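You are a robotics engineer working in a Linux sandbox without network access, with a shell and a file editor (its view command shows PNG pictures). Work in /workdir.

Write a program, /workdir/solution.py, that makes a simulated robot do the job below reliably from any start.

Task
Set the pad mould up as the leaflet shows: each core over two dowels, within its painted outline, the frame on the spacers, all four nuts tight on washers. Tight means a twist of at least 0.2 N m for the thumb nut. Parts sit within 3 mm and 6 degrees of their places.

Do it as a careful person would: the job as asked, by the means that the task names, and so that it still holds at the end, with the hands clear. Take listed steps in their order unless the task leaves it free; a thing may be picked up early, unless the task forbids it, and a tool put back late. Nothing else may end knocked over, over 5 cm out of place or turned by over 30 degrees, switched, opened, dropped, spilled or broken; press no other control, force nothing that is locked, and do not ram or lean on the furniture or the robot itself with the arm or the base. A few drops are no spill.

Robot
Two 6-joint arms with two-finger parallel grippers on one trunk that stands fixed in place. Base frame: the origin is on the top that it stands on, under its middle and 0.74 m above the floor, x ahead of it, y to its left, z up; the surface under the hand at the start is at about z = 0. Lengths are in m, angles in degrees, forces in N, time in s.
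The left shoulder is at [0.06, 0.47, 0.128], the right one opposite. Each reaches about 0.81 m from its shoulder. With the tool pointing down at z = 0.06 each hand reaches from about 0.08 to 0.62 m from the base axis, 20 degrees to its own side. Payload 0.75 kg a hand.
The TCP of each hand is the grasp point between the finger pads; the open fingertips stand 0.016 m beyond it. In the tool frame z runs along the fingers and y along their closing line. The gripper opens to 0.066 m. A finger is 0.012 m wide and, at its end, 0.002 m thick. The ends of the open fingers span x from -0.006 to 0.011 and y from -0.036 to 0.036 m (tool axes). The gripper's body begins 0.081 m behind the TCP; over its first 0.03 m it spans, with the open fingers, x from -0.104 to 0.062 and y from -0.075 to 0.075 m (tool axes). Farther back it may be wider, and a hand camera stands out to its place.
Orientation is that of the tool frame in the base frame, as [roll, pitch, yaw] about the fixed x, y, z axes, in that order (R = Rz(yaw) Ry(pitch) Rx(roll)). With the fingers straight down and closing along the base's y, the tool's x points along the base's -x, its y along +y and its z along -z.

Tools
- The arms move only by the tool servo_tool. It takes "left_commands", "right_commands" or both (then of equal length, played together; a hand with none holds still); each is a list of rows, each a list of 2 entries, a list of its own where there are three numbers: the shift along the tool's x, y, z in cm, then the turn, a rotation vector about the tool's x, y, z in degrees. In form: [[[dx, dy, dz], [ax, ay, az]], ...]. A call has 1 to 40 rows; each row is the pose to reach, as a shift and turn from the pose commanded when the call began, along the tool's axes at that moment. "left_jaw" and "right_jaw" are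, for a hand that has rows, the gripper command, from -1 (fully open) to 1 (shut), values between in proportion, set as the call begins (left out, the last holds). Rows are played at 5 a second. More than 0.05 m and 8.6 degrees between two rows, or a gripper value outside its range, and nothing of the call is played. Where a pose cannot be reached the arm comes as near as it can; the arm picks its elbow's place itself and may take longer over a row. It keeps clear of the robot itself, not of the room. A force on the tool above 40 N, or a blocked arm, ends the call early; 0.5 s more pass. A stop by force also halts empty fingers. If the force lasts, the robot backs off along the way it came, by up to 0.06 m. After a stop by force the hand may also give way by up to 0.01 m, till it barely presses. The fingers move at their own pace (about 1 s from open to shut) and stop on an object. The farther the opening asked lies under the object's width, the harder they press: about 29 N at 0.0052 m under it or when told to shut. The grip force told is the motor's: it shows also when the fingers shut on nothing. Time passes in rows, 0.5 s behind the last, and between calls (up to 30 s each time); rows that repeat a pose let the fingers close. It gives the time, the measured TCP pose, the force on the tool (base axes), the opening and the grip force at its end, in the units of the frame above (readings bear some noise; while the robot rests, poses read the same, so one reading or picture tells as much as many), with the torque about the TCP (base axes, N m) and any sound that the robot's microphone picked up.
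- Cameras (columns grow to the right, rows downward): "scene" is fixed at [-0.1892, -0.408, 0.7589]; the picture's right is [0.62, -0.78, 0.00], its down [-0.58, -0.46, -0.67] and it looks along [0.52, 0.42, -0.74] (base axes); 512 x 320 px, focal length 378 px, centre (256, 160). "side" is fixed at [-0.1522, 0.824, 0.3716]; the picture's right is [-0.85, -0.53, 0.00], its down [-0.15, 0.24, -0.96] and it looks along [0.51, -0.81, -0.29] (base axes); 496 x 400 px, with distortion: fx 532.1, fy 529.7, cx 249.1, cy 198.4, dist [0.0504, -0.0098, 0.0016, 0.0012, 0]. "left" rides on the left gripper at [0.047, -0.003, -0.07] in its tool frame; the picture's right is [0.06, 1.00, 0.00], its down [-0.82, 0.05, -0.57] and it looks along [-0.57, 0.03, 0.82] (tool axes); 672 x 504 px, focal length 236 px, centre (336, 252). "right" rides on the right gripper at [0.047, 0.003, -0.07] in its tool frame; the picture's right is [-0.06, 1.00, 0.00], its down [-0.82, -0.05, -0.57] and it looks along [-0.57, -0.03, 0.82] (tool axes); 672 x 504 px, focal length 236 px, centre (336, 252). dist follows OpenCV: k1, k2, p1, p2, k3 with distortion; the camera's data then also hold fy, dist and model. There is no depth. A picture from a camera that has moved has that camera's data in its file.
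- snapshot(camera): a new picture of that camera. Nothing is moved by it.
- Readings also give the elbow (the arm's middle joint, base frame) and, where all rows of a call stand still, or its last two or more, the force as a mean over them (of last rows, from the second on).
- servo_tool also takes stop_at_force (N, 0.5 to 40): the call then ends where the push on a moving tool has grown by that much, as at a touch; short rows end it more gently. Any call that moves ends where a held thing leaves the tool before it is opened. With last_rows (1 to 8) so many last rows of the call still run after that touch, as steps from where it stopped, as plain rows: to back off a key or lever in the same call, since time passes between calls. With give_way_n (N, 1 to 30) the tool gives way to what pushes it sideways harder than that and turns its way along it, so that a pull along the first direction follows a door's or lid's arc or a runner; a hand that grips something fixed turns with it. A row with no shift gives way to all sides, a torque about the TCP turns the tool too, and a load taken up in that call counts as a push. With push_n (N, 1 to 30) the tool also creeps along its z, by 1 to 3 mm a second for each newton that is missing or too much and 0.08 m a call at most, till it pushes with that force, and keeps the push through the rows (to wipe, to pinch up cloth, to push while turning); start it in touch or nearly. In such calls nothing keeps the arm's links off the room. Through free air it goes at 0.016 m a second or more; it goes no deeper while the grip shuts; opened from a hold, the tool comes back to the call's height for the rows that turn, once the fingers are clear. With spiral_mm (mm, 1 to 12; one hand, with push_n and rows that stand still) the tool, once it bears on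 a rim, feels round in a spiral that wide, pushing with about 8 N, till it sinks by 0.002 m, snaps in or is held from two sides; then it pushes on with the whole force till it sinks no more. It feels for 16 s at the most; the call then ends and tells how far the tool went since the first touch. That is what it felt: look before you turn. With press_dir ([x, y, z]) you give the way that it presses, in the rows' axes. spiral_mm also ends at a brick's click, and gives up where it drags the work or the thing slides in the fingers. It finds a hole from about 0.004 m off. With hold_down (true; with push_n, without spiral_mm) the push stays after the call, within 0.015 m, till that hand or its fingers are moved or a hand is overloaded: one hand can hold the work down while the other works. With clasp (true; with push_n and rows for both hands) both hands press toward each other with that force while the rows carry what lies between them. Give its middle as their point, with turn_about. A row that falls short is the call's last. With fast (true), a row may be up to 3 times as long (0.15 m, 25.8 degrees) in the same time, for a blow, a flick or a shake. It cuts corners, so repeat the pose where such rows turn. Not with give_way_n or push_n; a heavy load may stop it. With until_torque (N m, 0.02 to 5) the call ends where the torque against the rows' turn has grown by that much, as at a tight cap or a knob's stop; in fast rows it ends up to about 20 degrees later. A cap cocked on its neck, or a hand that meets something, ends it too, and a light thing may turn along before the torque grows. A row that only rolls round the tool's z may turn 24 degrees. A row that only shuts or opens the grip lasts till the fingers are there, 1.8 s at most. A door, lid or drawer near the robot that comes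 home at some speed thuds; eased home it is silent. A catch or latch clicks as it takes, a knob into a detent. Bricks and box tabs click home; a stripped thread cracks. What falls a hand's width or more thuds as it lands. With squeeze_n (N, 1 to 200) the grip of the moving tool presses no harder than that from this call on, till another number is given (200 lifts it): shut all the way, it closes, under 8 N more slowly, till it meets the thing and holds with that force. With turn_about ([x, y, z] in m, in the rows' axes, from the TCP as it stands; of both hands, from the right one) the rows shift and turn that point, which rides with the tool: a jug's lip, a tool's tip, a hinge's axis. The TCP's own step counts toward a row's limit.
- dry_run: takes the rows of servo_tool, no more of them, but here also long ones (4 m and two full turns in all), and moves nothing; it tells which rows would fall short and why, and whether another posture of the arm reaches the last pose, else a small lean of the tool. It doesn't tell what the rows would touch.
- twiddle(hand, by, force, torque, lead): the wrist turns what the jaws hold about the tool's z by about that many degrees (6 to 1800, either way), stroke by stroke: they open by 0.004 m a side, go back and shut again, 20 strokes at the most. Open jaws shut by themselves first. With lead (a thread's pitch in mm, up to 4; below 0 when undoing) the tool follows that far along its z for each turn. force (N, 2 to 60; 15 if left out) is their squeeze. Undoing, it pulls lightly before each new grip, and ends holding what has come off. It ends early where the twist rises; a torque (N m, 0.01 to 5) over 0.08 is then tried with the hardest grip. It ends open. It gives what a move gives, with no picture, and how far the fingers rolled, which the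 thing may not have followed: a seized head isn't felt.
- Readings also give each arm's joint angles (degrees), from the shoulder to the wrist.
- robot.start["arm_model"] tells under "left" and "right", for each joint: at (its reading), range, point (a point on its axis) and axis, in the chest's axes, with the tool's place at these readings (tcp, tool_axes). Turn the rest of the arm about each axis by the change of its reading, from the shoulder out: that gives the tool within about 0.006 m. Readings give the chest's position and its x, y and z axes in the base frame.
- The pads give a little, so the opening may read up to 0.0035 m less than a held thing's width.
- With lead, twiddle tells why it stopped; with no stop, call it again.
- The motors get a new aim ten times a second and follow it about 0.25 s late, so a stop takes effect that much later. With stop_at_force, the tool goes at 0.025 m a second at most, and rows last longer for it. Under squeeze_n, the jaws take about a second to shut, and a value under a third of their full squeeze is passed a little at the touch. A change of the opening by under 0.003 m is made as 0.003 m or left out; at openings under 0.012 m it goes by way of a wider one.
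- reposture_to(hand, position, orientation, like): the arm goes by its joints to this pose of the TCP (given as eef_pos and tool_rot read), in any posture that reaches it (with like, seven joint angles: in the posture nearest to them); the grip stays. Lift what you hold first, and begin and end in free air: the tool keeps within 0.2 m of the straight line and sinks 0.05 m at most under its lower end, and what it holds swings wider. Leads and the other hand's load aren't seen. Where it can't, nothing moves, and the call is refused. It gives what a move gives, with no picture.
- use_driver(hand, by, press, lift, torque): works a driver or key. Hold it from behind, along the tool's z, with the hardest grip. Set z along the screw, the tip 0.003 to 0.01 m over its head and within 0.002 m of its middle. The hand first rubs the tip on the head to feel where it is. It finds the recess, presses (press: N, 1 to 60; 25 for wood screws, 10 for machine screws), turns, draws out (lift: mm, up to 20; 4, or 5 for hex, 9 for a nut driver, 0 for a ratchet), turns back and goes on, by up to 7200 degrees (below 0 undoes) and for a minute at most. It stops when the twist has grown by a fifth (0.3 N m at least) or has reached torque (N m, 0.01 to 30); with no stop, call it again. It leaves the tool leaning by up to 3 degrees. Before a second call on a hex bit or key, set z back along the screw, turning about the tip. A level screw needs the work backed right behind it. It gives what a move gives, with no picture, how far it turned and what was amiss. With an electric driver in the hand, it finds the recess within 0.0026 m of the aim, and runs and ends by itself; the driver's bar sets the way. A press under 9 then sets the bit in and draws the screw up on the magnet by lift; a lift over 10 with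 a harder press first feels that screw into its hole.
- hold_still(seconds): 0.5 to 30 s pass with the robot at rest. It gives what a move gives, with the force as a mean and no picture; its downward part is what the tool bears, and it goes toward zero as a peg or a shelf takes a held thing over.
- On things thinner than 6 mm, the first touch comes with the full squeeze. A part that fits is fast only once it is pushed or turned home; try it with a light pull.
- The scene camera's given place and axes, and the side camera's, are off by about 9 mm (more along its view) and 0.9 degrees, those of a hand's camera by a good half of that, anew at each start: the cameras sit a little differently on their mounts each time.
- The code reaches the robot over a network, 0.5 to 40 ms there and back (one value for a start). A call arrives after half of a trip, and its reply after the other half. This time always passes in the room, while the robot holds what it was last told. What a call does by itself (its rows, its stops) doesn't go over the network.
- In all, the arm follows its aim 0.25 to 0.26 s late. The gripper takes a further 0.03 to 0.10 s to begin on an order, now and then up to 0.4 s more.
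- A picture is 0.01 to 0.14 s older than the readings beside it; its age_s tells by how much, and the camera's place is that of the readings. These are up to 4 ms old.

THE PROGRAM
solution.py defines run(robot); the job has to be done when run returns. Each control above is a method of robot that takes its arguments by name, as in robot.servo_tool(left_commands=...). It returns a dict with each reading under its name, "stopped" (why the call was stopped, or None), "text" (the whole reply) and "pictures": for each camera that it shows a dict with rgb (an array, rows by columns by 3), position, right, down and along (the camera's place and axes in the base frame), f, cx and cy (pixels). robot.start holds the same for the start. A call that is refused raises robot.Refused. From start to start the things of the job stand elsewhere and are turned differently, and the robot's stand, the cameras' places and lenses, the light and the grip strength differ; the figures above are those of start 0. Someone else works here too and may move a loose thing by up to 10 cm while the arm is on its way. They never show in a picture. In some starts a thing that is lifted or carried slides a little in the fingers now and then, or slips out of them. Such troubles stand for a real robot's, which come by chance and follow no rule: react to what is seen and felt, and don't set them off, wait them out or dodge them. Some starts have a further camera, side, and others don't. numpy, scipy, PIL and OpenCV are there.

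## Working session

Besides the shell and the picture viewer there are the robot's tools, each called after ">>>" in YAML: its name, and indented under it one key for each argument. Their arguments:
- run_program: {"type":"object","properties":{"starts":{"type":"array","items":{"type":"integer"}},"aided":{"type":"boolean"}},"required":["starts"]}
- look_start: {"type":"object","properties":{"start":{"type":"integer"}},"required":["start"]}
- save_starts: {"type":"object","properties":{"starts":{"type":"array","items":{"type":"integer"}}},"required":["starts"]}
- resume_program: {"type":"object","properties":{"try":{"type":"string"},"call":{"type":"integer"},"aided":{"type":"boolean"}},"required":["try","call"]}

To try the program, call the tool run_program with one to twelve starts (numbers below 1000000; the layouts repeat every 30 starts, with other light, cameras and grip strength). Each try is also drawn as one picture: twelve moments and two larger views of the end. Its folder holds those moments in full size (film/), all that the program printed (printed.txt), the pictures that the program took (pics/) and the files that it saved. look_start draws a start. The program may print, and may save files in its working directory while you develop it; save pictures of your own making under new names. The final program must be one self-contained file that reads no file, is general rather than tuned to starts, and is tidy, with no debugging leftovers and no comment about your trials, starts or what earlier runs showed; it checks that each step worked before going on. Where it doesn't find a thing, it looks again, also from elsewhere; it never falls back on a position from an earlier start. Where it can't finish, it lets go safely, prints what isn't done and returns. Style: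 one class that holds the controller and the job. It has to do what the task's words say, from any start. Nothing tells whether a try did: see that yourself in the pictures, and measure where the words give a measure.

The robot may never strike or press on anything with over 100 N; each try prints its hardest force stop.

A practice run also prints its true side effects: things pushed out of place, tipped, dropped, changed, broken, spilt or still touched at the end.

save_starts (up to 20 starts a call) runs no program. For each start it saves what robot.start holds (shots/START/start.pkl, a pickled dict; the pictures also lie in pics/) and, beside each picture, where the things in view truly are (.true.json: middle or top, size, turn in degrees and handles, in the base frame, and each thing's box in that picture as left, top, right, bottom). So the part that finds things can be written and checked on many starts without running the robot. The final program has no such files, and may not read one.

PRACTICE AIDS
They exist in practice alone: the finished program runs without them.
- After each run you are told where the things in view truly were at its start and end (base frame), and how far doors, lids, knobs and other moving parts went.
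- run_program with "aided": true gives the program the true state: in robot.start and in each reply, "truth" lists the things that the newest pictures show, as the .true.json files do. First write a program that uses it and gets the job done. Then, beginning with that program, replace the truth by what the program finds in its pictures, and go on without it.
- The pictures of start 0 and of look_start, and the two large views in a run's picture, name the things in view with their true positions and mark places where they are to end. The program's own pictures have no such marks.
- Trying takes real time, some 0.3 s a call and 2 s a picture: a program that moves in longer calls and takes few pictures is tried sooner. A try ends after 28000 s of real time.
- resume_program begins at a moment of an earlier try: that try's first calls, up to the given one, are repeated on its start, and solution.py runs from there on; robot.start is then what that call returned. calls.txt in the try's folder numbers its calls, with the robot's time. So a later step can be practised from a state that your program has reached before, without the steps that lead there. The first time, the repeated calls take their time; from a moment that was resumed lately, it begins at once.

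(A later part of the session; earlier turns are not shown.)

>>> run_program:
  starts: [3,8,16,20]
  aided: true

```text
start 3: the program ran to its end; ended at 1037 s after 686 calls; force stops 0; side effects: none; picture: runs/033_start3/film.png
truly, at the start (base frame, m): mould base middle [0.277, 0.097, 0.029], turned -40.0 degrees; left pad core middle [0.202, 0.317, 0.026], turned -32.0 degrees; right pad core middle [0.221, 0.454, 0.026], turned 0.0 degrees; clamp frame middle [0.359, 0.386, 0.032], turned -90.0 degrees; dowel pin middle [0.191, -0.056, 0.005], turned 178.0 degrees; spacer sleeve middle [0.33, -0.083, 0.014], turned 80.0 degrees; thick washer middle [0.273, -0.099, 0.018], turned 90.0 degrees; dowel pin middle [0.376, -0.23, 0.022], turned 168.0 degrees; spacer sleeve middle [0.366, -0.299, 0.006], turned -69.0 degrees; thick washer middle [0.273, -0.153, 0.018], turned 90.0 degrees; dowel pin middle [0.32, -0.194, 0.022], turned 104.0 degrees; spacer sleeve middle [0.318, -0.156, 0.014], turned 54.0 degrees; thick washer middle [0.273, -0.207, 0.018], turned 90.0 degrees; dowel pin middle [0.436, -0.18, 0.022], turned -87.0 degrees; spacer sleeve middle [0.427, -0.262, 0.014], turned 7.0 degrees; thick washer middle [0.273, -0.261, 0.018], turned 90.0 degrees
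truly, at the end (base frame, m): mould base middle [0.277, 0.097, 0.029], turned -40.0 degrees; left pad core middle [0.239, 0.128, 0.038], turned -40.0 degrees; right pad core middle [0.314, 0.067, 0.038], turned -41.0 degrees; clamp frame middle [0.277, 0.096, 0.056], turned -40.0 degrees; dowel pin middle [0.3, 0.055, 0.021], turned 25.0 degrees; spacer sleeve middle [0.167, 0.123, 0.026], turned -2.0 degrees; thick washer middle [0.167, 0.123, 0.04], turned -1.0 degrees; dowel pin middle [0.328, 0.085, 0.021], turned -171.0 degrees; spacer sleeve middle [0.231, 0.2, 0.026], turned -24.0 degrees; thick washer middle [0.387, 0.07, 0.04], turned 118.0 degrees; dowel pin middle [0.231, 0.112, 0.021], turned -1.0 degrees; spacer sleeve middle [0.388, 0.07, 0.026], turned 119.0 degrees; thick washer middle [0.273, -0.207, 0.018], turned 90.0 degrees; dowel pin middle [0.256, 0.146, 0.021], turned -53.0 degrees; spacer sleeve middle [0.323, -0.007, 0.026], turned -17.0 degrees; thick washer middle [0.273, -0.261, 0.018], turned 90.0 degrees
JOLT base 1
Trying again: the mould isn't seen where it was.
Trying again: the dowel can't be put in as it is held.
JOLT left pad core
Trying again: the left pad core can't be brought to its place by either hand.
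JOLT right pad core
Trying again: the right pad core isn't where it was.
JOLT base 7
Trying again: the mould isn't seen where it was.
Trying again: the spacer isn't where it was.
JOLT clamp frame
Trying again: the clamp frame isn't where it was.
JOLT base 12
Trying again: the mould isn't seen where it was.
done
calls 686 sim 1037.1 real 614 in calls 454

start 8: the program ran to its end; ended at 1497 s after 975 calls; force stops 1, the hardest at 40 N; side effects: none; picture: runs/033_start8/film.png
truly, at the start (base frame, m): mould base middle [0.345, 0.101, 0.029], turned 20.0 degrees; left pad core middle [0.23, 0.291, 0.026], turned -73.0 degrees; right pad core middle [0.24, 0.431, 0.026], turned -116.0 degrees; clamp frame middle [0.41, 0.375, 0.032], turned -90.0 degrees; dowel pin middle [0.393, -0.197, 0.022], turned -150.0 degrees; spacer sleeve middle [0.409, -0.054, 0.008], turned 174.0 degrees; thick washer middle [0.323, -0.099, 0.018], turned 90.0 degrees; dowel pin middle [0.455, -0.177, 0.022], turned 78.0 degrees; spacer sleeve middle [0.435, -0.269, 0.014], turned 81.0 degrees; thick washer middle [0.323, -0.153, 0.018], turned 90.0 degrees; dowel pin middle [0.307, -0.06, 0.014], turned 110.0 degrees; spacer sleeve middle [0.372, -0.256, 0.014], turned -84.0 degrees; thick washer middle [0.323, -0.207, 0.018], turned 90.0 degrees; dowel pin middle [0.485, -0.14, 0.022], turned -111.0 degrees; spacer sleeve middle [0.508, -0.285, 0.008], turned -102.0 degrees; thick washer middle [0.323, -0.261, 0.018], turned 90.0 degrees
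truly, at the end (base frame, m): mould base middle [0.362, 0.113, 0.029], turned 24.0 degrees; left pad core middle [0.318, 0.094, 0.038], turned 25.0 degrees; right pad core middle [0.405, 0.132, 0.038], turned 24.0 degrees; clamp frame middle [0.362, 0.112, 0.056], turned 24.0 degrees; dowel pin middle [0.328, 0.078, 0.021], turned -25.0 degrees; spacer sleeve middle [0.248, 0.117, 0.026], turned -74.0 degrees; thick washer middle [0.435, 0.2, 0.04], turned 168.0 degrees; dowel pin middle [0.41, 0.114, 0.021], turned 100.0 degrees; spacer sleeve middle [0.434, 0.2, 0.026], turned -119.0 degrees; thick washer middle [0.322, -0.152, 0.018], turned 90.0 degrees; dowel pin middle [0.309, 0.116, 0.021], turned 46.0 degrees; spacer sleeve middle [0.288, 0.025, 0.026], turned 63.0 degrees; thick washer middle [0.323, -0.206, 0.018], turned 90.0 degrees; dowel pin middle [0.395, 0.153, 0.021], turned -2.0 degrees; spacer sleeve middle [0.476, 0.108, 0.026], turned 106.0 degrees; thick washer middle [0.288, 0.026, 0.04], turned -130.0 degrees
JOLT base 1
160 servo_tool STOPPED stopped in row 7 (right hand): the force on the tool passed its limit at 40
Trying again: the right arm stopped: stopped in row 7 (right hand): the force on the tool passed its limit at 40 N (the readings are from after the stop); the commanded pose is now the measured one.
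Trying again: the dowel can't be put in as it is held.
Trying again: the dowel can't be put in as it is held.
Trying again: the mould isn't seen where it was.
Trying again: the dowel isn't in its place.
Trying again: the dowel isn't where it was.
JOLT left pad core
Trying again: the left pad core isn't where it was.
Trying again: the left pad core sticks on its way down.
Trying again: the left pad core sticks on its way down.
Trying again: the left pad core isn't where it was.
Trying again: the left pad core isn't where it was.
JOLT right pad core
Trying again: the right pad core isn't where it was.
JOLT base 7
Trying again: the mould isn't seen where it was.
JOLT clamp frame
Trying again: the clamp frame isn't where it was.
JOLT base 12
Trying again: the mould isn't seen where it was.
done
calls 975 sim 1496.8 real 888 in calls 675

start 16: the program ran to its end; ended at 943 s after 654 calls; force stops 0; side effects: none; picture: runs/033_start16/film.png
truly, at the start (base frame, m): mould base middle [0.332, 0.063, 0.029], turned 15.0 degrees; left pad core middle [0.266, 0.265, 0.026], turned 99.0 degrees; right pad core middle [0.257, 0.402, 0.026], turned 56.0 degrees; clamp frame middle [0.41, 0.356, 0.032], turned -88.0 degrees; dowel pin middle [0.457, -0.236, 0.022], turned -158.0 degrees; spacer sleeve middle [0.413, -0.084, 0.014], turned -124.0 degrees; thick washer middle [0.323, -0.099, 0.018], turned 90.0 degrees; spacer sleeve middle [0.389, -0.19, 0.014], turned -35.0 degrees; thick washer middle [0.323, -0.153, 0.018], turned 90.0 degrees; dowel pin middle [0.468, -0.267, 0.022], turned -164.0 degrees; spacer sleeve middle [0.42, -0.236, 0.014], turned -27.0 degrees; thick washer middle [0.323, -0.207, 0.018], turned 90.0 degrees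; dowel pin middle [0.356, -0.271, 0.022], turned 68.0 degrees; spacer sleeve middle [0.469, -0.176, 0.014], turned -7.0 degrees; thick washer middle [0.323, -0.261, 0.018], turned 90.0 degrees; thumb nut middle [0.272, -0.063, 0.011], turned -173.0 degrees
truly, at the end (base frame, m): mould base middle [0.332, 0.063, 0.029], turned 15.0 degrees; left pad core middle [0.285, 0.051, 0.038], turned 15.0 degrees; right pad core middle [0.378, 0.077, 0.038], turned 16.0 degrees; clamp frame middle [0.332, 0.064, 0.056], turned 15.0 degrees; dowel pin middle [0.371, 0.099, 0.021], turned 170.0 degrees; thick washer middle [0.417, 0.139, 0.04], turned 175.0 degrees; spacer sleeve middle [0.247, -0.011, 0.026], turned 104.0 degrees; thick washer middle [0.247, -0.012, 0.04], turned -141.0 degrees; dowel pin middle [0.38, 0.058, 0.021], turned -100.0 degrees; spacer sleeve middle [0.444, 0.042, 0.026], turned 14.0 degrees; thick washer middle [0.323, -0.207, 0.018], turned 90.0 degrees; dowel pin middle [0.293, 0.034, 0.021], turned -113.0 degrees; thick washer middle [0.323, -0.261, 0.018], turned 90.0 degrees; thumb nut middle [0.271, -0.063, 0.011], turned -173.0 degrees; thumb nut middle [0.152, -0.306, 0.007], turned 52.0 degrees; thumb nut middle [0.179, -0.231, 0.007], turned 163.0 degrees
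JOLT base 1
Trying again: the mould isn't seen where it was.
JOLT left pad core
Trying again: the left pad core isn't where it was.
JOLT right pad core
Trying again: the right pad core isn't where it was.
JOLT base 7
Trying again: the mould isn't seen where it was.
JOLT clamp frame
Trying again: the clamp frame isn't where it was.
JOLT base 12
Trying again: the mould isn't seen where it was.
done
calls 654 sim 942.5 real 574 in calls 418

start 20: the program ran to its end; ended at 1127 s after 730 calls; force stops 0; side effects: none; picture: runs/033_start20/film.png
truly, at the start (base frame, m): mould base middle [0.356, 0.093, 0.029], turned 123.0 degrees; left pad core middle [0.267, 0.332, 0.026], turned 177.0 degrees; right pad core middle [0.231, 0.446, 0.026], turned -64.0 degrees; clamp frame middle [0.408, 0.393, 0.032], turned -93.0 degrees; dowel pin middle [0.38, -0.3, 0.014], turned 53.0 degrees; spacer sleeve middle [0.366, -0.085, 0.014], turned -132.0 degrees; thick washer middle [0.323, -0.099, 0.018], turned 90.0 degrees; dowel pin middle [0.504, -0.269, 0.005], turned 91.0 degrees; spacer sleeve middle [0.282, -0.143, 0.014], turned -20.0 degrees; thick washer middle [0.323, -0.153, 0.018], turned 90.0 degrees; dowel pin middle [0.477, -0.096, 0.022], turned -145.0 degrees; spacer sleeve middle [0.383, -0.188, 0.014], turned 89.0 degrees; thick washer middle [0.323, -0.207, 0.018], turned 90.0 degrees; dowel pin middle [0.465, -0.3, 0.014], turned -132.0 degrees; spacer sleeve middle [0.487, -0.192, 0.014], turned -177.0 degrees; thick washer middle [0.323, -0.261, 0.018], turned 90.0 degrees
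truly, at the end (base frame, m): mould base middle [0.356, 0.093, 0.029], turned 123.0 degrees; left pad core middle [0.382, 0.054, 0.038], turned 123.0 degrees; right pad core middle [0.329, 0.134, 0.038], turned 123.0 degrees; clamp frame middle [0.356, 0.094, 0.056], turned 123.0 degrees; dowel pin middle [0.362, 0.041, 0.021], turned -47.0 degrees; spacer sleeve middle [0.453, 0.035, 0.026], turned -75.0 degrees; thick washer middle [0.453, 0.035, 0.04], turned 117.0 degrees; dowel pin middle [0.346, 0.141, 0.021], turned -160.0 degrees; spacer sleeve middle [0.259, 0.152, 0.026], turned -149.0 degrees; thick washer middle [0.322, -0.153, 0.018], turned 90.0 degrees; dowel pin middle [0.31, 0.12, 0.021], turned -80.0 degrees; spacer sleeve middle [0.369, -0.02, 0.026], turned 10.0 degrees; thick washer middle [0.322, -0.207, 0.018], turned 90.0 degrees; dowel pin middle [0.396, 0.066, 0.021], turned -78.0 degrees; spacer sleeve middle [0.342, 0.207, 0.026], turned -19.0 degrees; thick washer middle [0.258, 0.152, 0.04], turned 30.0 degrees
JOLT base 1
Trying again: the mould isn't seen where it was.
Trying again: the dowel can't be put in as it is held.
JOLT left pad core
Trying again: the left pad core isn't where it was.
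JOLT right pad core
Trying again: the right pad core isn't where it was.
JOLT base 7
Trying again: the mould isn't seen where it was.
473 servo_tool STOPPED stopped in row 6 (right hand): the held thing left the tool; the commanded 
Trying again: the right arm stopped: stopped in row 6 (right hand): the held thing left the tool; the commanded pose is now the measured one.
JOLT clamp frame
Trying again: the clamp frame isn't where it was.
JOLT base 12
Trying again: the mould isn't seen where it was.
done
calls 730 sim 1127.1 real 660 in calls 481
```

```bash
cd /workdir && ls && wc -l src/*.py dev/job.py && cat dev/mk.sh && cat dev/dbg.py && ls runs | tail -20
```

```text
dev
lst.py
pics
runs
shots
solution.py
src
start0
v
   195 src/a_geo.py
   267 src/b_vis.py
   164 src/c_things.py
   284 src/d_job.py
   332 src/e_find.py
   138 src/f_plan.py
   398 src/g_handle.py
  1778 dev/job.py
  3556 total
cd /workdir/src; cat [a-z]_*.py > ../dev/job.py
"""debug wrapper: logs calls and views"""
import pickle, time, sys
from job import *
np.set_printoptions(precision=2,suppress=True,linewidth=170)
class Spy:
    def __init__(s,robot): s._r=robot; s.start=robot.start; s.Refused=robot.Refused; s.n=0; s.t=0; s.truth=None; s.press=None
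    def __getattr__(s,name):
        f=getattr(s._r,name)
        def g(**kw):
            t=time.time(); r=f(**kw); s.t+=time.time()-t; s.n+=1; s.truth=r.get('truth',s.truth)
            for l in r.get('text','').split('\n'):
                if 'hardest press' in l and l!=s.press: s.press=l; print(s.n,l)
                if 'sound' in l or 'heard' in l or 'out of reach' in l: print(s.n,l[-90:])
            if r.get('stopped') and 'torque grew' not in r['stopped']: print(s.n,name,'STOPPED',r['stopped'][:75])
            return r
        return g
class Debug(MouldSetter):
    def __init__(s,robot):
        s.out=open('notes.txt','w'); s.logv=[]; s.moves=[]; s.tag=''; s.t0=time.time(); super().__init__(Spy(robot))
    def look(s,arm):
        v=super().look(arm); s.logv.append(dict(h=arm.name,q=v.q,width=v.width,camera=v.camera,tag=s.tag,n=s.robot.n,truth=s.robot.truth,png=None)); v.index=len(s.logv)-1; return v
    def follow(s,arm,path,rest=0):
        b=arm.q; super().follow(arm,path,rest)
        s.moves.append(dict(h=arm.name,begin=b,want=path[-1],got=arm.q,aim=backward(arm.aim,arm.shoulder),lag=arm.lag.copy(),n=len(path),tag=s.tag,miss=s.tool(arm)[:3,3]-s.tool(arm,path[-1])[:3,3]))
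    def note(s,*a):
        s.out.write(' '.join(['%d'%s.robot.n]+[str(np.round(x,1)).replace('  ',' ') if isinstance(x,(np.ndarray,float)) else str(x) for x in a])+'\n'); s.out.flush()
    def shown(s,view,items):
        s.logv[view.index].setdefault('items',[]).extend([(T,E((inv(T)@view.camera)[:3,3])[:,:3] if callable(E) else E[:,:3]) for T,E in items])
    def state(s,name,once=False):
        import os
        if once and os.path.exists(name): return
        keep={k:v for k,v in s.__dict__.items() if k not in('robot','logv','moves','out','reply')}; keep['tight']=set(); keep['filled']={i:s.filled[g] for i,g in enumerate(PLACES) if g in s.filled}
        import io
        kinds={id(k):k.name for k in (BASE,FRAME,RACK,BOARD,LEAFLET,*CORES,DOWEL,SPACER,WASHER,NUT)}
        class P(pickle.Pickler):
            def persistent_id(_,o): return kinds.get(id(o))
        P(open(name,'wb')).dump(keep); s.note('STATE',name)
    def restore(s,name):
        kinds={k.name:k for k in (BASE,FRAME,RACK,BOARD,LEAFLET,*CORES,DOWEL,SPACER,WASHER,NUT)}
        class U(pickle.Unpickler):
            def persistent_load(_,n): return kinds[n]
        s.astray=[]; s.tight=set(); s.filled={}; s.mould_lost=False; s.__dict__.update(U(open(name,'rb')).load()); s.t0=time.time(); s.filled={PLACES[i]:t for i,t in s.filled.items()}
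    def save(s,**extra):
        pickle.dump(dict(views=s.logv,moves=s.moves,arms={a.name:dict(faults=a.faults,mount=a.mount,shoulder=a.shoulder) for a in s.arms},base=s.base.pose if s.base else None,leaflet=s.leaflet.pose,marks=[dict(h=m.arm.name,q=m.q,name=m.thing.kind.name,seen=m.seen,weight=m.weight) for m in s.marks],truth=s.robot.start.get('truth'),**extra),open('log.pkl','wb'))
        print('calls',s.robot.n,'sim',s.reply['time_s'],'real %.0f in calls %.0f'%(time.time()-s.t0,s.robot.t))
def resumed(robot,path):
    J=Debug.__new__(Debug); J.out=open('notes.txt','w'); J.logv=[]; J.moves=[]; J.missed=[]; J.restore(path); J.robot=Spy(robot); J.tag=''
    for a in J.arms:
        if a.lag.shape[1]==2: a.lag=np.c_[a.lag[:,0],JOINT_PLAY,np.full(6,-2.7*DEG)]; a.lag_spread=np.tile(np.diag([0.5, 0.05, 0.5]) ** 2, (6, 1, 1))
    J.read(J.robot.hold_still(seconds=0.5)); return J
031_start107
031_start108
031_start111
031_start114
031_start115
031_start116
032_start117
032_start118
032_start119
032_start121
032_start122
032_start124
032_start126
032_start131
032_start132
032_start142
033_start16
033_start20
033_start3
033_start8
```

```bash
cd /workdir && cat src/a_geo.py src/b_vis.py
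```

```text
"""Sets up the pad mould: dowels, cores, spacers, clamp frame, washers and thumb nuts.

Lengths are in metres and angles in radians. Poses are 4 x 4 matrices in the base frame.
"""
from collections import Counter
from contextlib import suppress
from functools import partial
from itertools import groupby

import cv2
import numpy as np
from scipy.optimize import least_squares
from scipy.spatial.transform import Rotation

MM, DEG = 1e-3, np.pi / 180
UP = np.array([0.0, 0.0, 1.0])
inv, norm = np.linalg.inv, np.linalg.norm


class Record:
    """A bundle of named values."""

    def __init__(self, **values):
        vars(self).update(values)


# ---------------------------------------------------------------------------------- geometry

def unit(v):
    return v / (norm(v, axis=-1, keepdims=True) + 1e-12)


def turn(v):
    """Rotation matrices of rotation vectors."""
    v = np.asarray(v, float)
    angle = norm(v, axis=-1)[..., None, None]
    K = (v @ np.cross(np.eye(3), np.eye(3)[:, None]).reshape(3, 9)).reshape(v.shape[:-1] + (3, 3))
    return np.eye(3) + np.sinc(angle / np.pi) * K + np.sinc(angle / np.pi / 2) ** 2 / 2 * K @ K


def about(axis, angle):
    c, s = np.cos(angle), np.sin(angle)
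    i, j = (axis + 1) % 3, (axis + 2) % 3
    R = np.zeros(np.shape(angle) + (3, 3))
    R[..., axis, axis], R[..., i, i], R[..., j, j], R[..., j, i], R[..., i, j] = 1, c, c, s, -s
    return R


def pose(p, R=np.eye(3)):
    T = np.zeros(np.broadcast_shapes(np.shape(p)[:-1], R.shape[:-2]) + (4, 4))
    T[..., :3, :3], T[..., :3, 3], T[..., 3, 3] = R, p, 1
    return T


def step(x):
    """Pose of a shift and a rotation vector."""
    return pose(x[..., :3], turn(x[..., 3:]))


def twist(T):
    """Shift and rotation vector of a pose."""
    return np.concatenate([T[..., :3, 3], Rotation.from_matrix(T[..., :3, :3]).as_rotvec()], -1)


def moved(T, P):
    return np.asarray(P) @ np.swapaxes(T[..., :3, :3], -1, -2) + (T[:3, 3] if T.ndim == 2 else T[..., None, :3, 3])


def shifted(T, shift):
    return pose(T[..., :3, 3] + shift, T[..., :3, :3])


def flat(x, y, z, yaw):
    return pose([x, y, z], about(2, yaw))


def heading(T):
    return np.arctan2(T[1, 0], T[0, 0])


def levelled(T):
    """The pose of a round thing, turned about its axis so that its y axis is level."""
    return pose(T[:3, 3], about(2, np.arctan2(T[1, 2], T[0, 2])) @ about(1, np.arccos(np.clip(T[2, 2], -1, 1))))


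def pointing(yaw, tilt):
    """Tool axes with level jaws; at yaw 0 the camera is on the -x side, and tilt raises it."""
    return about(2, yaw) @ about(1, tilt + np.pi)


# ---------------------------------------------------------------------------------- the robot

UPPER_ARM, FOREARM, HAND = np.array([0.0596, 0, 0.3]), 0.3, 0.1997
JOINT_LOW = np.array([-75.8, -32, 26, -125, 16, -168]) * DEG
JOINT_HIGH = np.array([75.8, 68, 150, 125, 120, 168]) * DEG
JOINT_PLAY = np.array([0.25, 0.68, 0.4, 0.09, 0.09, 0.3]) * DEG
JOINT_STIFFNESS = np.array([43, 265, 227, 10.4, 37, 10.4])
# Spread of the faults in the readings: joint zeros, sag, tool place, shoulder place.
FAULT_SPREAD = np.r_[[3 * DEG] * 6, [0.05] * 3, [0.7 * MM] * 3, [0.4 * DEG] * 3, [2 * MM] * 3]
FULL_OPEN = 66 * MM
CAMERA_MOUNT = {"left": step(np.r_[0.0473, -0.0028, -0.0700, np.array([-28.05, -26.45, 83.65]) * DEG]),
                "right": step(np.r_[0.0473, 0.0028, -0.0705, np.array([-26.85, -28.54, 90.21]) * DEG])}


def arm_points(q, shoulder):
    """Elbow, wrist and tool pose at joint angles q."""
    R = about(2, q[..., 0])
    elbow = shoulder + R @ about(1, q[..., 1]) @ UPPER_ARM
    R = R @ about(1, q[..., 1] + q[..., 2])
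    wrist = elbow + FOREARM * R[..., 2]
    R = R @ about(2, q[..., 3]) @ about(1, q[..., 4]) @ about(2, q[..., 5])
    return elbow, wrist, pose(wrist + HAND * R[..., 2], R)


def forward(q, shoulder):
    return arm_points(q, shoulder)[2]


def backward(T, shoulder):
    w = T[..., :3, 3] - HAND * T[..., :3, 2] - shoulder
    upper, kink = norm(UPPER_ARM), np.arctan2(UPPER_ARM[0], UPPER_ARM[2])
    bend = np.arccos(np.clip(((w ** 2).sum(-1) - upper ** 2 - FOREARM ** 2) / (2 * upper * FOREARM), -1, 1))
    waist = np.arctan2(w[..., 1], w[..., 0])
    lean = (np.arctan2(np.hypot(w[..., 0], w[..., 1]), w[..., 2])
            - np.arctan2(FOREARM * np.sin(bend), upper + FOREARM * np.cos(bend)))
    W = np.swapaxes(about(2, waist) @ about(1, lean + bend), -1, -2) @ T[..., :3, :3]
    return np.stack([waist, lean - kink, bend + kink, np.arctan2(W[..., 1, 2], W[..., 0, 2]),
                     np.arccos(np.clip(W[..., 2, 2], -1, 1)), np.arctan2(W[..., 2, 1], -W[..., 2, 0])], -1)


def joint_faults(q, faults):
    """True joint angles less their readings: zero errors, and sag under the arm's weight."""
    fore = FOREARM * np.sin(q[..., 1] + q[..., 2])
    hand = HAND * np.sin(q[..., 1] + q[..., 2] + q[..., 4])
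    none = 0 * fore
    levers = [none, faults[6] * (FOREARM * np.sin(q[..., 1]) + fore), faults[7] * fore, none, faults[8] * hand, none]
    return faults[:6] + np.stack(levers, -1)


def true_tool(q, shoulder, faults):
    return forward(q + joint_faults(q, faults), shoulder + faults[15:]) @ step(faults[9:15])


def joints_for(T, shoulder, faults):
    q = backward(T @ inv(step(faults[9:15])), shoulder + faults[15:])
    return q - joint_faults(q - joint_faults(q, faults), faults)


def lag_terms(q, sense):
    """What each joint's lag is made of: a fixed part, its friction's play, and what its weight adds."""
    lever = 0.306 * np.sin(q[..., 1] + 0.2) + 0.21 * np.sin(q[..., 1] + q[..., 2]) + 0.04 * np.sin(q[..., 1] + q[..., 2] + q[..., 4])
    load = (lever[..., None] - 0.4) * [0, 1, 0, 0, 0, 0]
    return np.stack([np.ones_like(q), sense * (1 + 1.67 * load), load], -1)


def least_lean(waist):
    """How far the upper arm may lean back without reaching far past the side of its own foot."""
    room = (0.105 - 0.025 * np.cos(waist)) / (np.abs(np.sin(waist)) + 1e-6) - 0.02
    return np.maximum(-np.arcsin(np.minimum(room / UPPER_ARM[2], 1)), JOINT_LOW[1])


def within_reach(q, margin=0.0):
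    return ((q > JOINT_LOW + margin) & (q < JOINT_HIGH - margin)).all(-1) & (q[..., 1] > least_lean(q[..., 0]) + margin)


def limited(q):
    """The nearest allowed joint angles, with the tool's direction and height kept as far as may be."""
    q = q + np.maximum(JOINT_LOW[2] - q[..., 2:3], 0) * [0, -0.5, 1, 0, -0.5, 0]
    q = q + np.maximum(least_lean(q[..., :1]) - q[..., 1:2], 0) * [0, 1, -1, 0, 0, 0]
    return np.clip(q, JOINT_LOW, JOINT_HIGH)


def hand_spheres(width):
    """The hand as spheres (x, y, z, radius) in the tool's axes."""
    spheres = []
    for z in (15, 12, 9, 5, 0, -6, -12, -19, -27, -36, -46, -58):
        back, front = -1 + 0.365 * (z - 16), np.interp(-z, [-16, 18, 45], [8, 15, 33])
        inner, outer = 0.1 * (16 - z), np.interp(-z, [-16, 18, 35, 50], [2, 16, 24, 28])
        r = (outer - inner) / 2
        for x in np.linspace(back + r, front - r, 3):
            spheres += [(x, side * (width / MM / 2 + inner + r), z, r) for side in (-1, 1)]
    spheres += [(x, y, -92, 18) for x in (-17, 18) for y in np.linspace(-60, 60, 7)]
    spheres += [(51, 0, -75, 14), (-55, 0, -122, 24)] + [(-88, y, -122, 27) for y in (-8, 8)]
    spheres += [(0, 0, z, 38) for z in (-130, -165, -200)]
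    return np.array(spheres) * MM


def distance_to(block, P):
    """Signed distance from points to a box or an upright cylinder."""
    over = np.abs(moved(inv(block.pose), P))
    if block.round:
        over = np.stack([np.hypot(over[..., 0], over[..., 1]), over[..., 2]], -1) - block.half[1:]
    else:
        over = over - block.half
    return norm(np.maximum(over, 0), axis=-1) + np.minimum(over.max(-1), 0)


# ---------------------------------------------------------------------------------- pictures

GAMMA = 2.2
LINEAR = (np.arange(256, dtype=np.float32) / 255) ** GAMMA
BRIGHT, ANY = np.ones(3) / 3, np.zeros(3)
# A change of hue counts for more than one of brightness, which shadows also cause.
CONTRAST = (3.1 * np.eye(3) - 2.2 / 3) / 3 ** 0.5


def project(view, P):
    """Pixels and depths of points of the base frame."""
    P = moved(inv(view.camera), P)
    return P[..., :2] / np.maximum(P[..., 2:], 1e-3) * view.f + view.centre, P[..., 2]


def on_plane(view, pixels, z):
    rays = (np.asarray(pixels, float) - view.centre) / view.f @ view.camera[:3, :2].T + view.camera[:3, 2]
    return view.camera[:3, 3] + rays * ((z - view.camera[2, 3]) / np.minimum(rays[..., 2:], -1e-3))


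def sample(image, pixels):
    return cv2.remap(image, pixels.astype(np.float32), None, cv2.INTER_LINEAR, borderMode=cv2.BORDER_REPLICATE)


def in_sight(view, pixels, depth):
    u, v = np.moveaxis(np.clip(pixels, 0, np.array(view.free.shape[::-1]) - 1).astype(int), -1, 0)
    return view.free[v, u] & (depth > 0.02)


def outline(points, change=ANY, paint=0.0, closed=True):
    """Edge points as rows: place, tangent, the colour's change towards the outside, half width.

    The inside lies to the left of the tangent. A half width makes it a bright painted line.
    """
    tangents = np.roll(points, -1, 0) - np.roll(points, 1, 0) if closed else np.gradient(points, axis=0)
    return np.c_[points, unit(tangents), np.tile(np.r_[change, paint], (len(points), 1))]


def reposed(edges, T):
    return np.c_[moved(T, edges[:, :3]), edges[:, 3:6] @ T[:3, :3].T, edges[:, 6:]]


def line(a, b, change=ANY, spacing=4 * MM):
    n = max(2, int(norm(np.subtract(b, a)) / spacing))
    return outline(np.linspace(a, b, 2 * n + 1)[1::2], change, closed=False)


def circle(centre, radius, change=ANY, n=16):
    a = np.arange(n) * 2 * np.pi / n
    return outline(centre + radius * np.c_[np.cos(a), np.sin(a), 0 * a], change)


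def rectangle(size, z, change=ANY, spacing=5 * MM):
    corners = np.array([(-1, -1), (1, -1), (1, 1), (-1, 1)]) * np.array(size[:2]) / 2
    return np.vstack([line([*corners[i - 1], z], [*corners[i], z], change, spacing) for i in range(4)])


def find_edges(view, T, edges, reach):
    """Looks across each edge point of a shape at pose T, up to reach pixels, for that edge."""
    pixels, depth = project(view, moved(T, edges[:, :3]))
    keep = in_sight(view, pixels, depth)
    edges, pixels = edges[keep], pixels[keep]
    if not len(edges):
        return Record(points=edges[:, :3], normals=pixels, pixels=pixels, strength=depth[keep], total=0)
    along = unit(project(view, moved(T, edges[:, :3] + 1e-4 * edges[:, 3:6]))[0] - pixels)
    normals = along[:, ::-1] * [-1, 1]
    offsets = np.arange(-reach - 2.5, reach + 2.6, 0.5)

    corner = np.maximum(pixels.min(0) - 25, 0).astype(int)
    light = cv2.LUT(view.rgb[corner[1]:int(pixels[:, 1].max()) + 25, corner[0]:int(pixels[:, 0].max()) + 25], LINEAR)

    def slope(shift):
        at = pixels[:, None] - corner + (offsets + shift)[..., None] * normals[:, None]
        profile = sum(sample(light, at + k * along[:, None]) for k in (-1, 0, 1)) / 3
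        profile = cv2.GaussianBlur(profile, (7, 1), 1.2)
        rise = profile[:, 6:-2] - profile[:, 2:-6]
        signed = (rise * edges[:, None, 6:9]).sum(2)
        return np.where(edges[:, 6:9].any(1)[:, None], signed, norm(rise @ CONTRAST, axis=2)), profile

    score, profile = slope(0)
    if edges[:, 9].any():
        beside = project(view, moved(T, edges[:, :3] + np.cross(edges[:, 3:6], UP) * edges[:, 9:]))[0]
        half = np.maximum(np.abs(((beside - pixels) * normals).sum(1)), 1)[:, None]
        before, after = slope(-half)[0], -slope(half)[0]
        score = np.where(edges[:, 9:] > 0, (before + after) / 2 - 0.1 * np.abs(before - after), score)
    offsets, rows = offsets[4:-4], np.arange(len(edges))
    seen = score * 255 / GAMMA * (profile[:, 4:-4].mean(2) + 0.004) ** (1 / GAMMA - 1)
    near = np.sqrt(np.maximum(seen, 0)) * np.exp(-0.5 * (offsets / (reach + 0.5)) ** 2)
    peaks = (score[:, 1:-1] >= score[:, :-2]) & (score[:, 1:-1] >= score[:, 2:])
    i = np.argmax(near[:, 1:-1] * peaks, 1) + 1
    a, b, c = score[rows, i - 1], score[rows, i], score[rows, i + 1]
    offset = offsets[i] + 0.25 * (a - c) / np.minimum(a - 2 * b + c, -1e-9)
    ok = peaks[rows, i - 1] & (seen[rows, i] > 3.5)
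    return Record(points=edges[ok, :3], normals=normals[ok], pixels=(pixels + offset[:, None] * normals)[ok],
                  strength=seen[rows, i][ok], total=len(edges))


def fit(views, shape, start, spread, reaches=(6, 3, 2), pivot=None):
    """The pose near start at which the shape's edges lie best on those in the views.

    shape gives its edges as seen from a place in its own axes; spread tells how far the pose may
    be off along and about these axes, or those of the pivot. share is the part of the edges in
    sight that were matched.
    """
    if pivot is not None:
        local = inv(pivot) @ start
        found = fit(views, lambda eye: reposed(shape(moved(inv(local), eye)), local), pivot, spread, reaches)
        found.pose = found.pose @ local
        return found
    T, prior = start, np.diag(1 / np.maximum(spread, 1e-6) ** 2)
    for reach in reaches:
        found = [find_edges(view, T, shape((inv(T) @ view.camera)[:3, 3]), reach) for view in views]
        strength = np.concatenate([edges.strength for edges in found])
        for k in range(4):
            misses, slopes = [], []
            for view, edges in zip(views, found):
                M = inv(view.camera) @ T
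                P = moved(M, edges.points)
                ray = P[:, :2] / P[:, 2:]
                misses.append(((edges.pixels - view.centre - view.f * ray) * edges.normals).sum(1))
                push = np.c_[edges.normals, -(edges.normals * ray).sum(1)] * view.f / P[:, 2:] @ M[:3, :3]
                slopes.append(np.c_[push, np.cross(edges.points, push)])
            miss, J = np.concatenate(misses), np.vstack(slopes)
            weight = np.minimum(strength / 12, 1) / (1 + (miss / max(0.7, reach * 0.6 ** (k + 1))) ** 2) ** 2
            information = J.T @ (J * weight[:, None])
            pull = J.T @ (weight * miss) - prior @ twist(inv(start) @ T)
            T = T @ step(np.linalg.solve(information + prior, pull))
    total = sum(edges.total for edges in found)
    good = np.abs(miss) < 0.7
    return Record(pose=T, information=information, count=good.sum(), share=good.sum() / max(total, 1), total=total,
                  score=(np.minimum(strength / 12, 1) * np.exp(-(miss / 0.7) ** 2)).sum() / max(total, 1))


class EdgeMap:
    """The level edges on which several views agree, height by height, over a region of the table."""

    def __init__(self, views, region, margin, size, blur):
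        self.views, self.size, self.blur, self.rim, self.levels = views, size, blur, int(margin / size) + 2, {}
        x, y = (np.arange(low - self.rim * size, high + self.rim * size, size) for low, high in (region[:2], region[2:]))
        self.grid = np.dstack([*np.meshgrid(x, y), np.zeros((len(y), len(x)))])
        self.places = self.grid[self.rim:-self.rim, self.rim:-self.rim]

    def from_above(self, view, z):
        """What the view shows at each point of the grid at height z, and whether it shows that point well."""
        pixels, depth = project(view, self.grid + UP * z)
        steep = norm(self.grid[..., :2] - view.camera[:2, 3], axis=2) < 1.6 * (view.camera[2, 3] - z)
        image = sample(cv2.GaussianBlur(view.rgb, (0, 0), 0.5 * self.size / MM), pixels).astype(np.float32)
        return image, in_sight(view, pixels, depth) & steep

    def streaks(self, z, count, allowed=1):
        """Poses of lying pins at height z, best first, each with how much its bright streak stands out."""
        total, weight = 0, 0.3
        for view in self.views:
            image, seen = self.from_above(view, z)
            shade, seen = np.log(image.mean(2) + 20), seen.astype(np.float32)
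            around = cv2.GaussianBlur(shade * seen, (0, 0), 12) / (cv2.GaussianBlur(seen, (0, 0), 12) + 1e-6)
            total, weight = total + (shade - around) * seen, weight + seen
        yaws, cells, scores = np.arange(0, 180, 10) * DEG, (self.places - self.grid[0, 0])[..., :2] / self.size, []
        for yaw in yaws:
            axes = about(2, yaw)[:2, :2]
            kernel = np.exp(-(((np.mgrid[-7:8, -7:8].T @ axes) / [5, 1.5]) ** 4).sum(2))
            shade = cv2.filter2D(total / weight, -1, kernel / kernel.sum())
            steps = [sample(shade, cells + axes @ [a, 0]) - sample(shade, cells + axes @ beside)
                     for a in (-6, 6) for beside in ([a, 5], [a, -5], [3 * a, 0])]
            scores.append(0.8 * np.min(steps, 0) + 0.2 * np.minimum(steps, 2 * np.min(steps, 0)).mean(0))
        score, found = (np.max(scores, 0) * allowed).astype(np.float32), []
        for _ in range(count):
            _, best, _, (u, v) = cv2.minMaxLoc(score)
            yaw = yaws[np.argmax([one[v, u] for one in scores])]
            found.append((best, pose(self.places[v, u] + UP * z, about(2, yaw) @ about(1, np.pi / 2))))
            cv2.circle(score, (u, v), 12, 0, -1)
        return found

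    def level(self, z):
        """Complex numbers: their size is an edge's strength, their angle twice its direction."""
        if z not in self.levels:
            total, count = 0, 0.7
            for view in self.views:
                image, seen = self.from_above(view, z)
                slope = cv2.Sobel(image, -1, 0, 1) - 1j * cv2.Sobel(image, -1, 1, 0)
                field = (slope ** 2).mean(2) + 1e-6
                total = total + field / np.abs(field) * np.clip(np.abs(field) ** 0.5 / 32 - 0.25, 0, 1) * seen
                count = count + seen
            field = total / count
            self.levels[z] = [cv2.GaussianBlur(part.astype(np.float32), (0, 0), self.blur) for part in (field.real, field.imag)]
        return self.levels[z]

    def match(self, edges, T):
        """How well a shape at pose T matches, on the whole and on its worst side, when shifted to each place."""
        points, tangents = moved(T, edges[:, :3]), edges[:, 3:6] @ T[:3, :3].T
        ways = (tangents[:, 0] + 1j * tangents[:, 1]) * np.exp(-1j * np.arctan2(-T[0, 1], T[1, 1]))
        sides = np.round(np.angle(ways) / (np.pi / 2)).astype(int) % 4
        rows, columns = self.places.shape[:2]
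        totals = np.zeros((4, rows, columns), np.float32)
        for point, way, side in zip(points, (tangents[:, 0] + 1j * tangents[:, 1]) ** 2, sides):
            u, v = np.round(point[:2] / self.size).astype(int) + self.rim
            for field, weight in zip(self.level(round(point[2] / (3 * MM)) * 3 * MM), (way.real, way.imag)):
                totals[side] += field[v:v + rows, u:u + columns] * float(weight)
        return totals.sum(0) / len(edges) + np.min([total / max((sides == k).sum(), 1) for k, total in enumerate(totals)], 0)

    def search(self, shape, poses, count, apart, allowed=lambda T: 1):
        """The likeliest places for a shape that lies as one of the poses does, best first."""
        found = []
        for T in poses:
            edges = shape(moved(inv(T), UP * 10))
            score = self.match(edges[::max(1, len(edges) // 60)], T) * allowed(T)
            for _ in range(count // 2):
                _, best, _, (u, v) = cv2.minMaxLoc(score)
                found.append((best, shifted(T, self.places[v, u])))
                score = cv2.circle(score, (u, v), int(apart / self.size), 0, -1)
        corners, chosen = edges[::max(1, len(edges) // 8), :3], []
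        for best, T in sorted(found, key=lambda item: -item[0]):
            if len(chosen) < count and best > 0 and all(
                    norm(moved(T, corners) - moved(other, corners), axis=1).max() > apart for other in chosen):
                chosen.append(T)
        return chosen


def finger_edges(width):
    """The straight edges of both fingers that the hand's camera sees against the background."""
    lines = np.array([[(8.89, 2.18, 13.28), (14.46, 14.53, -14.6)], [(2, 0, 14.81), (6, 0, 14.79)],
                      [(-24.16, 6.31, -48.02), (-1.97, 0.08, 12.7)]]) * MM + [0, width / 2, 0]
    return np.vstack([line(*(ends * [1, side, 1])[::-side], BRIGHT, 1.4 * MM) for side in (-1, 1) for ends in lines])


def unhidden(view, mount, width):
    """The pixels that the fingers leave free."""
    shape = np.array([(-35, 9, -75), (-0.8, -0.3, 16), (8.3, -0.3, 16), (15.1, 16, -18), (16, 60, -38),
                      (14, 90, -50), (-35, 90, -100)]) * MM + [0, width / 2, 0]
    hidden = np.zeros(view.rgb.shape[:2], np.uint8)
    for side in (-1, 1):
        pixels = project(view, moved(view.camera @ inv(mount), shape * [1, side, 1]))[0]
        cv2.fillPoly(hidden, [np.clip(pixels, -9000, 9000).astype(np.int32)], 1)
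    hidden[[0, -1]] = hidden[:, [0, -1]] = 1
    return cv2.dilate(hidden, np.ones((7, 7), np.uint8)) == 0


def without(view, things):
    """The view with what these things hide left out."""
    def covered(points, convex=False):
        pixels = np.clip(project(view, moved(thing.pose, points))[0], -9000, 9000).astype(np.int32)
        return cv2.fillPoly(np.zeros(view.free.shape, np.uint8), [cv2.convexHull(pixels) if convex else pixels], 1)

    free = view.free
    for thing in things:
        hidden = covered(thing.kind.cloud, True)
        for window in thing.kind.windows:
            hidden &= ~(covered(window) & covered(window - UP * thing.kind.rise))
        free = free & (cv2.dilate(hidden, np.ones((3, 3), np.uint8)) == 0)
    return Record(**{**vars(view), "free": free})


def silhouette(cloud, eye, change=ANY, n=48):
    """The edge points of a convex body, given by points on its surface, as seen from the eye."""
    ahead = unit(cloud.mean(0) - eye)
    right = unit(np.cross(ahead, np.eye(3)[np.argmin(np.abs(ahead))]))
    seen = (cloud - eye) @ np.c_[right, np.cross(ahead, right), ahead]
    seen = seen[:, :2] / seen[:, 2:]
    hull = cv2.convexHull(seen.astype(np.float32), clockwise=True, returnPoints=False)[:, 0]
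    hull = np.r_[hull, hull[0]]
    length = np.r_[0, np.cumsum(norm(np.diff(seen[hull], axis=0), axis=1))]
    at = (np.arange(n) + 0.5) / n * length[-1]
    points, before, after = (np.stack([np.interp(at + d, length, c, period=length[-1]) for c in cloud[hull].T], 1)
                             for d in np.array([0, -0.3, 0.3]) * length[-1] / n)
    return np.c_[points, unit(after - before), np.tile(np.r_[change, 0], (n, 1))]
```

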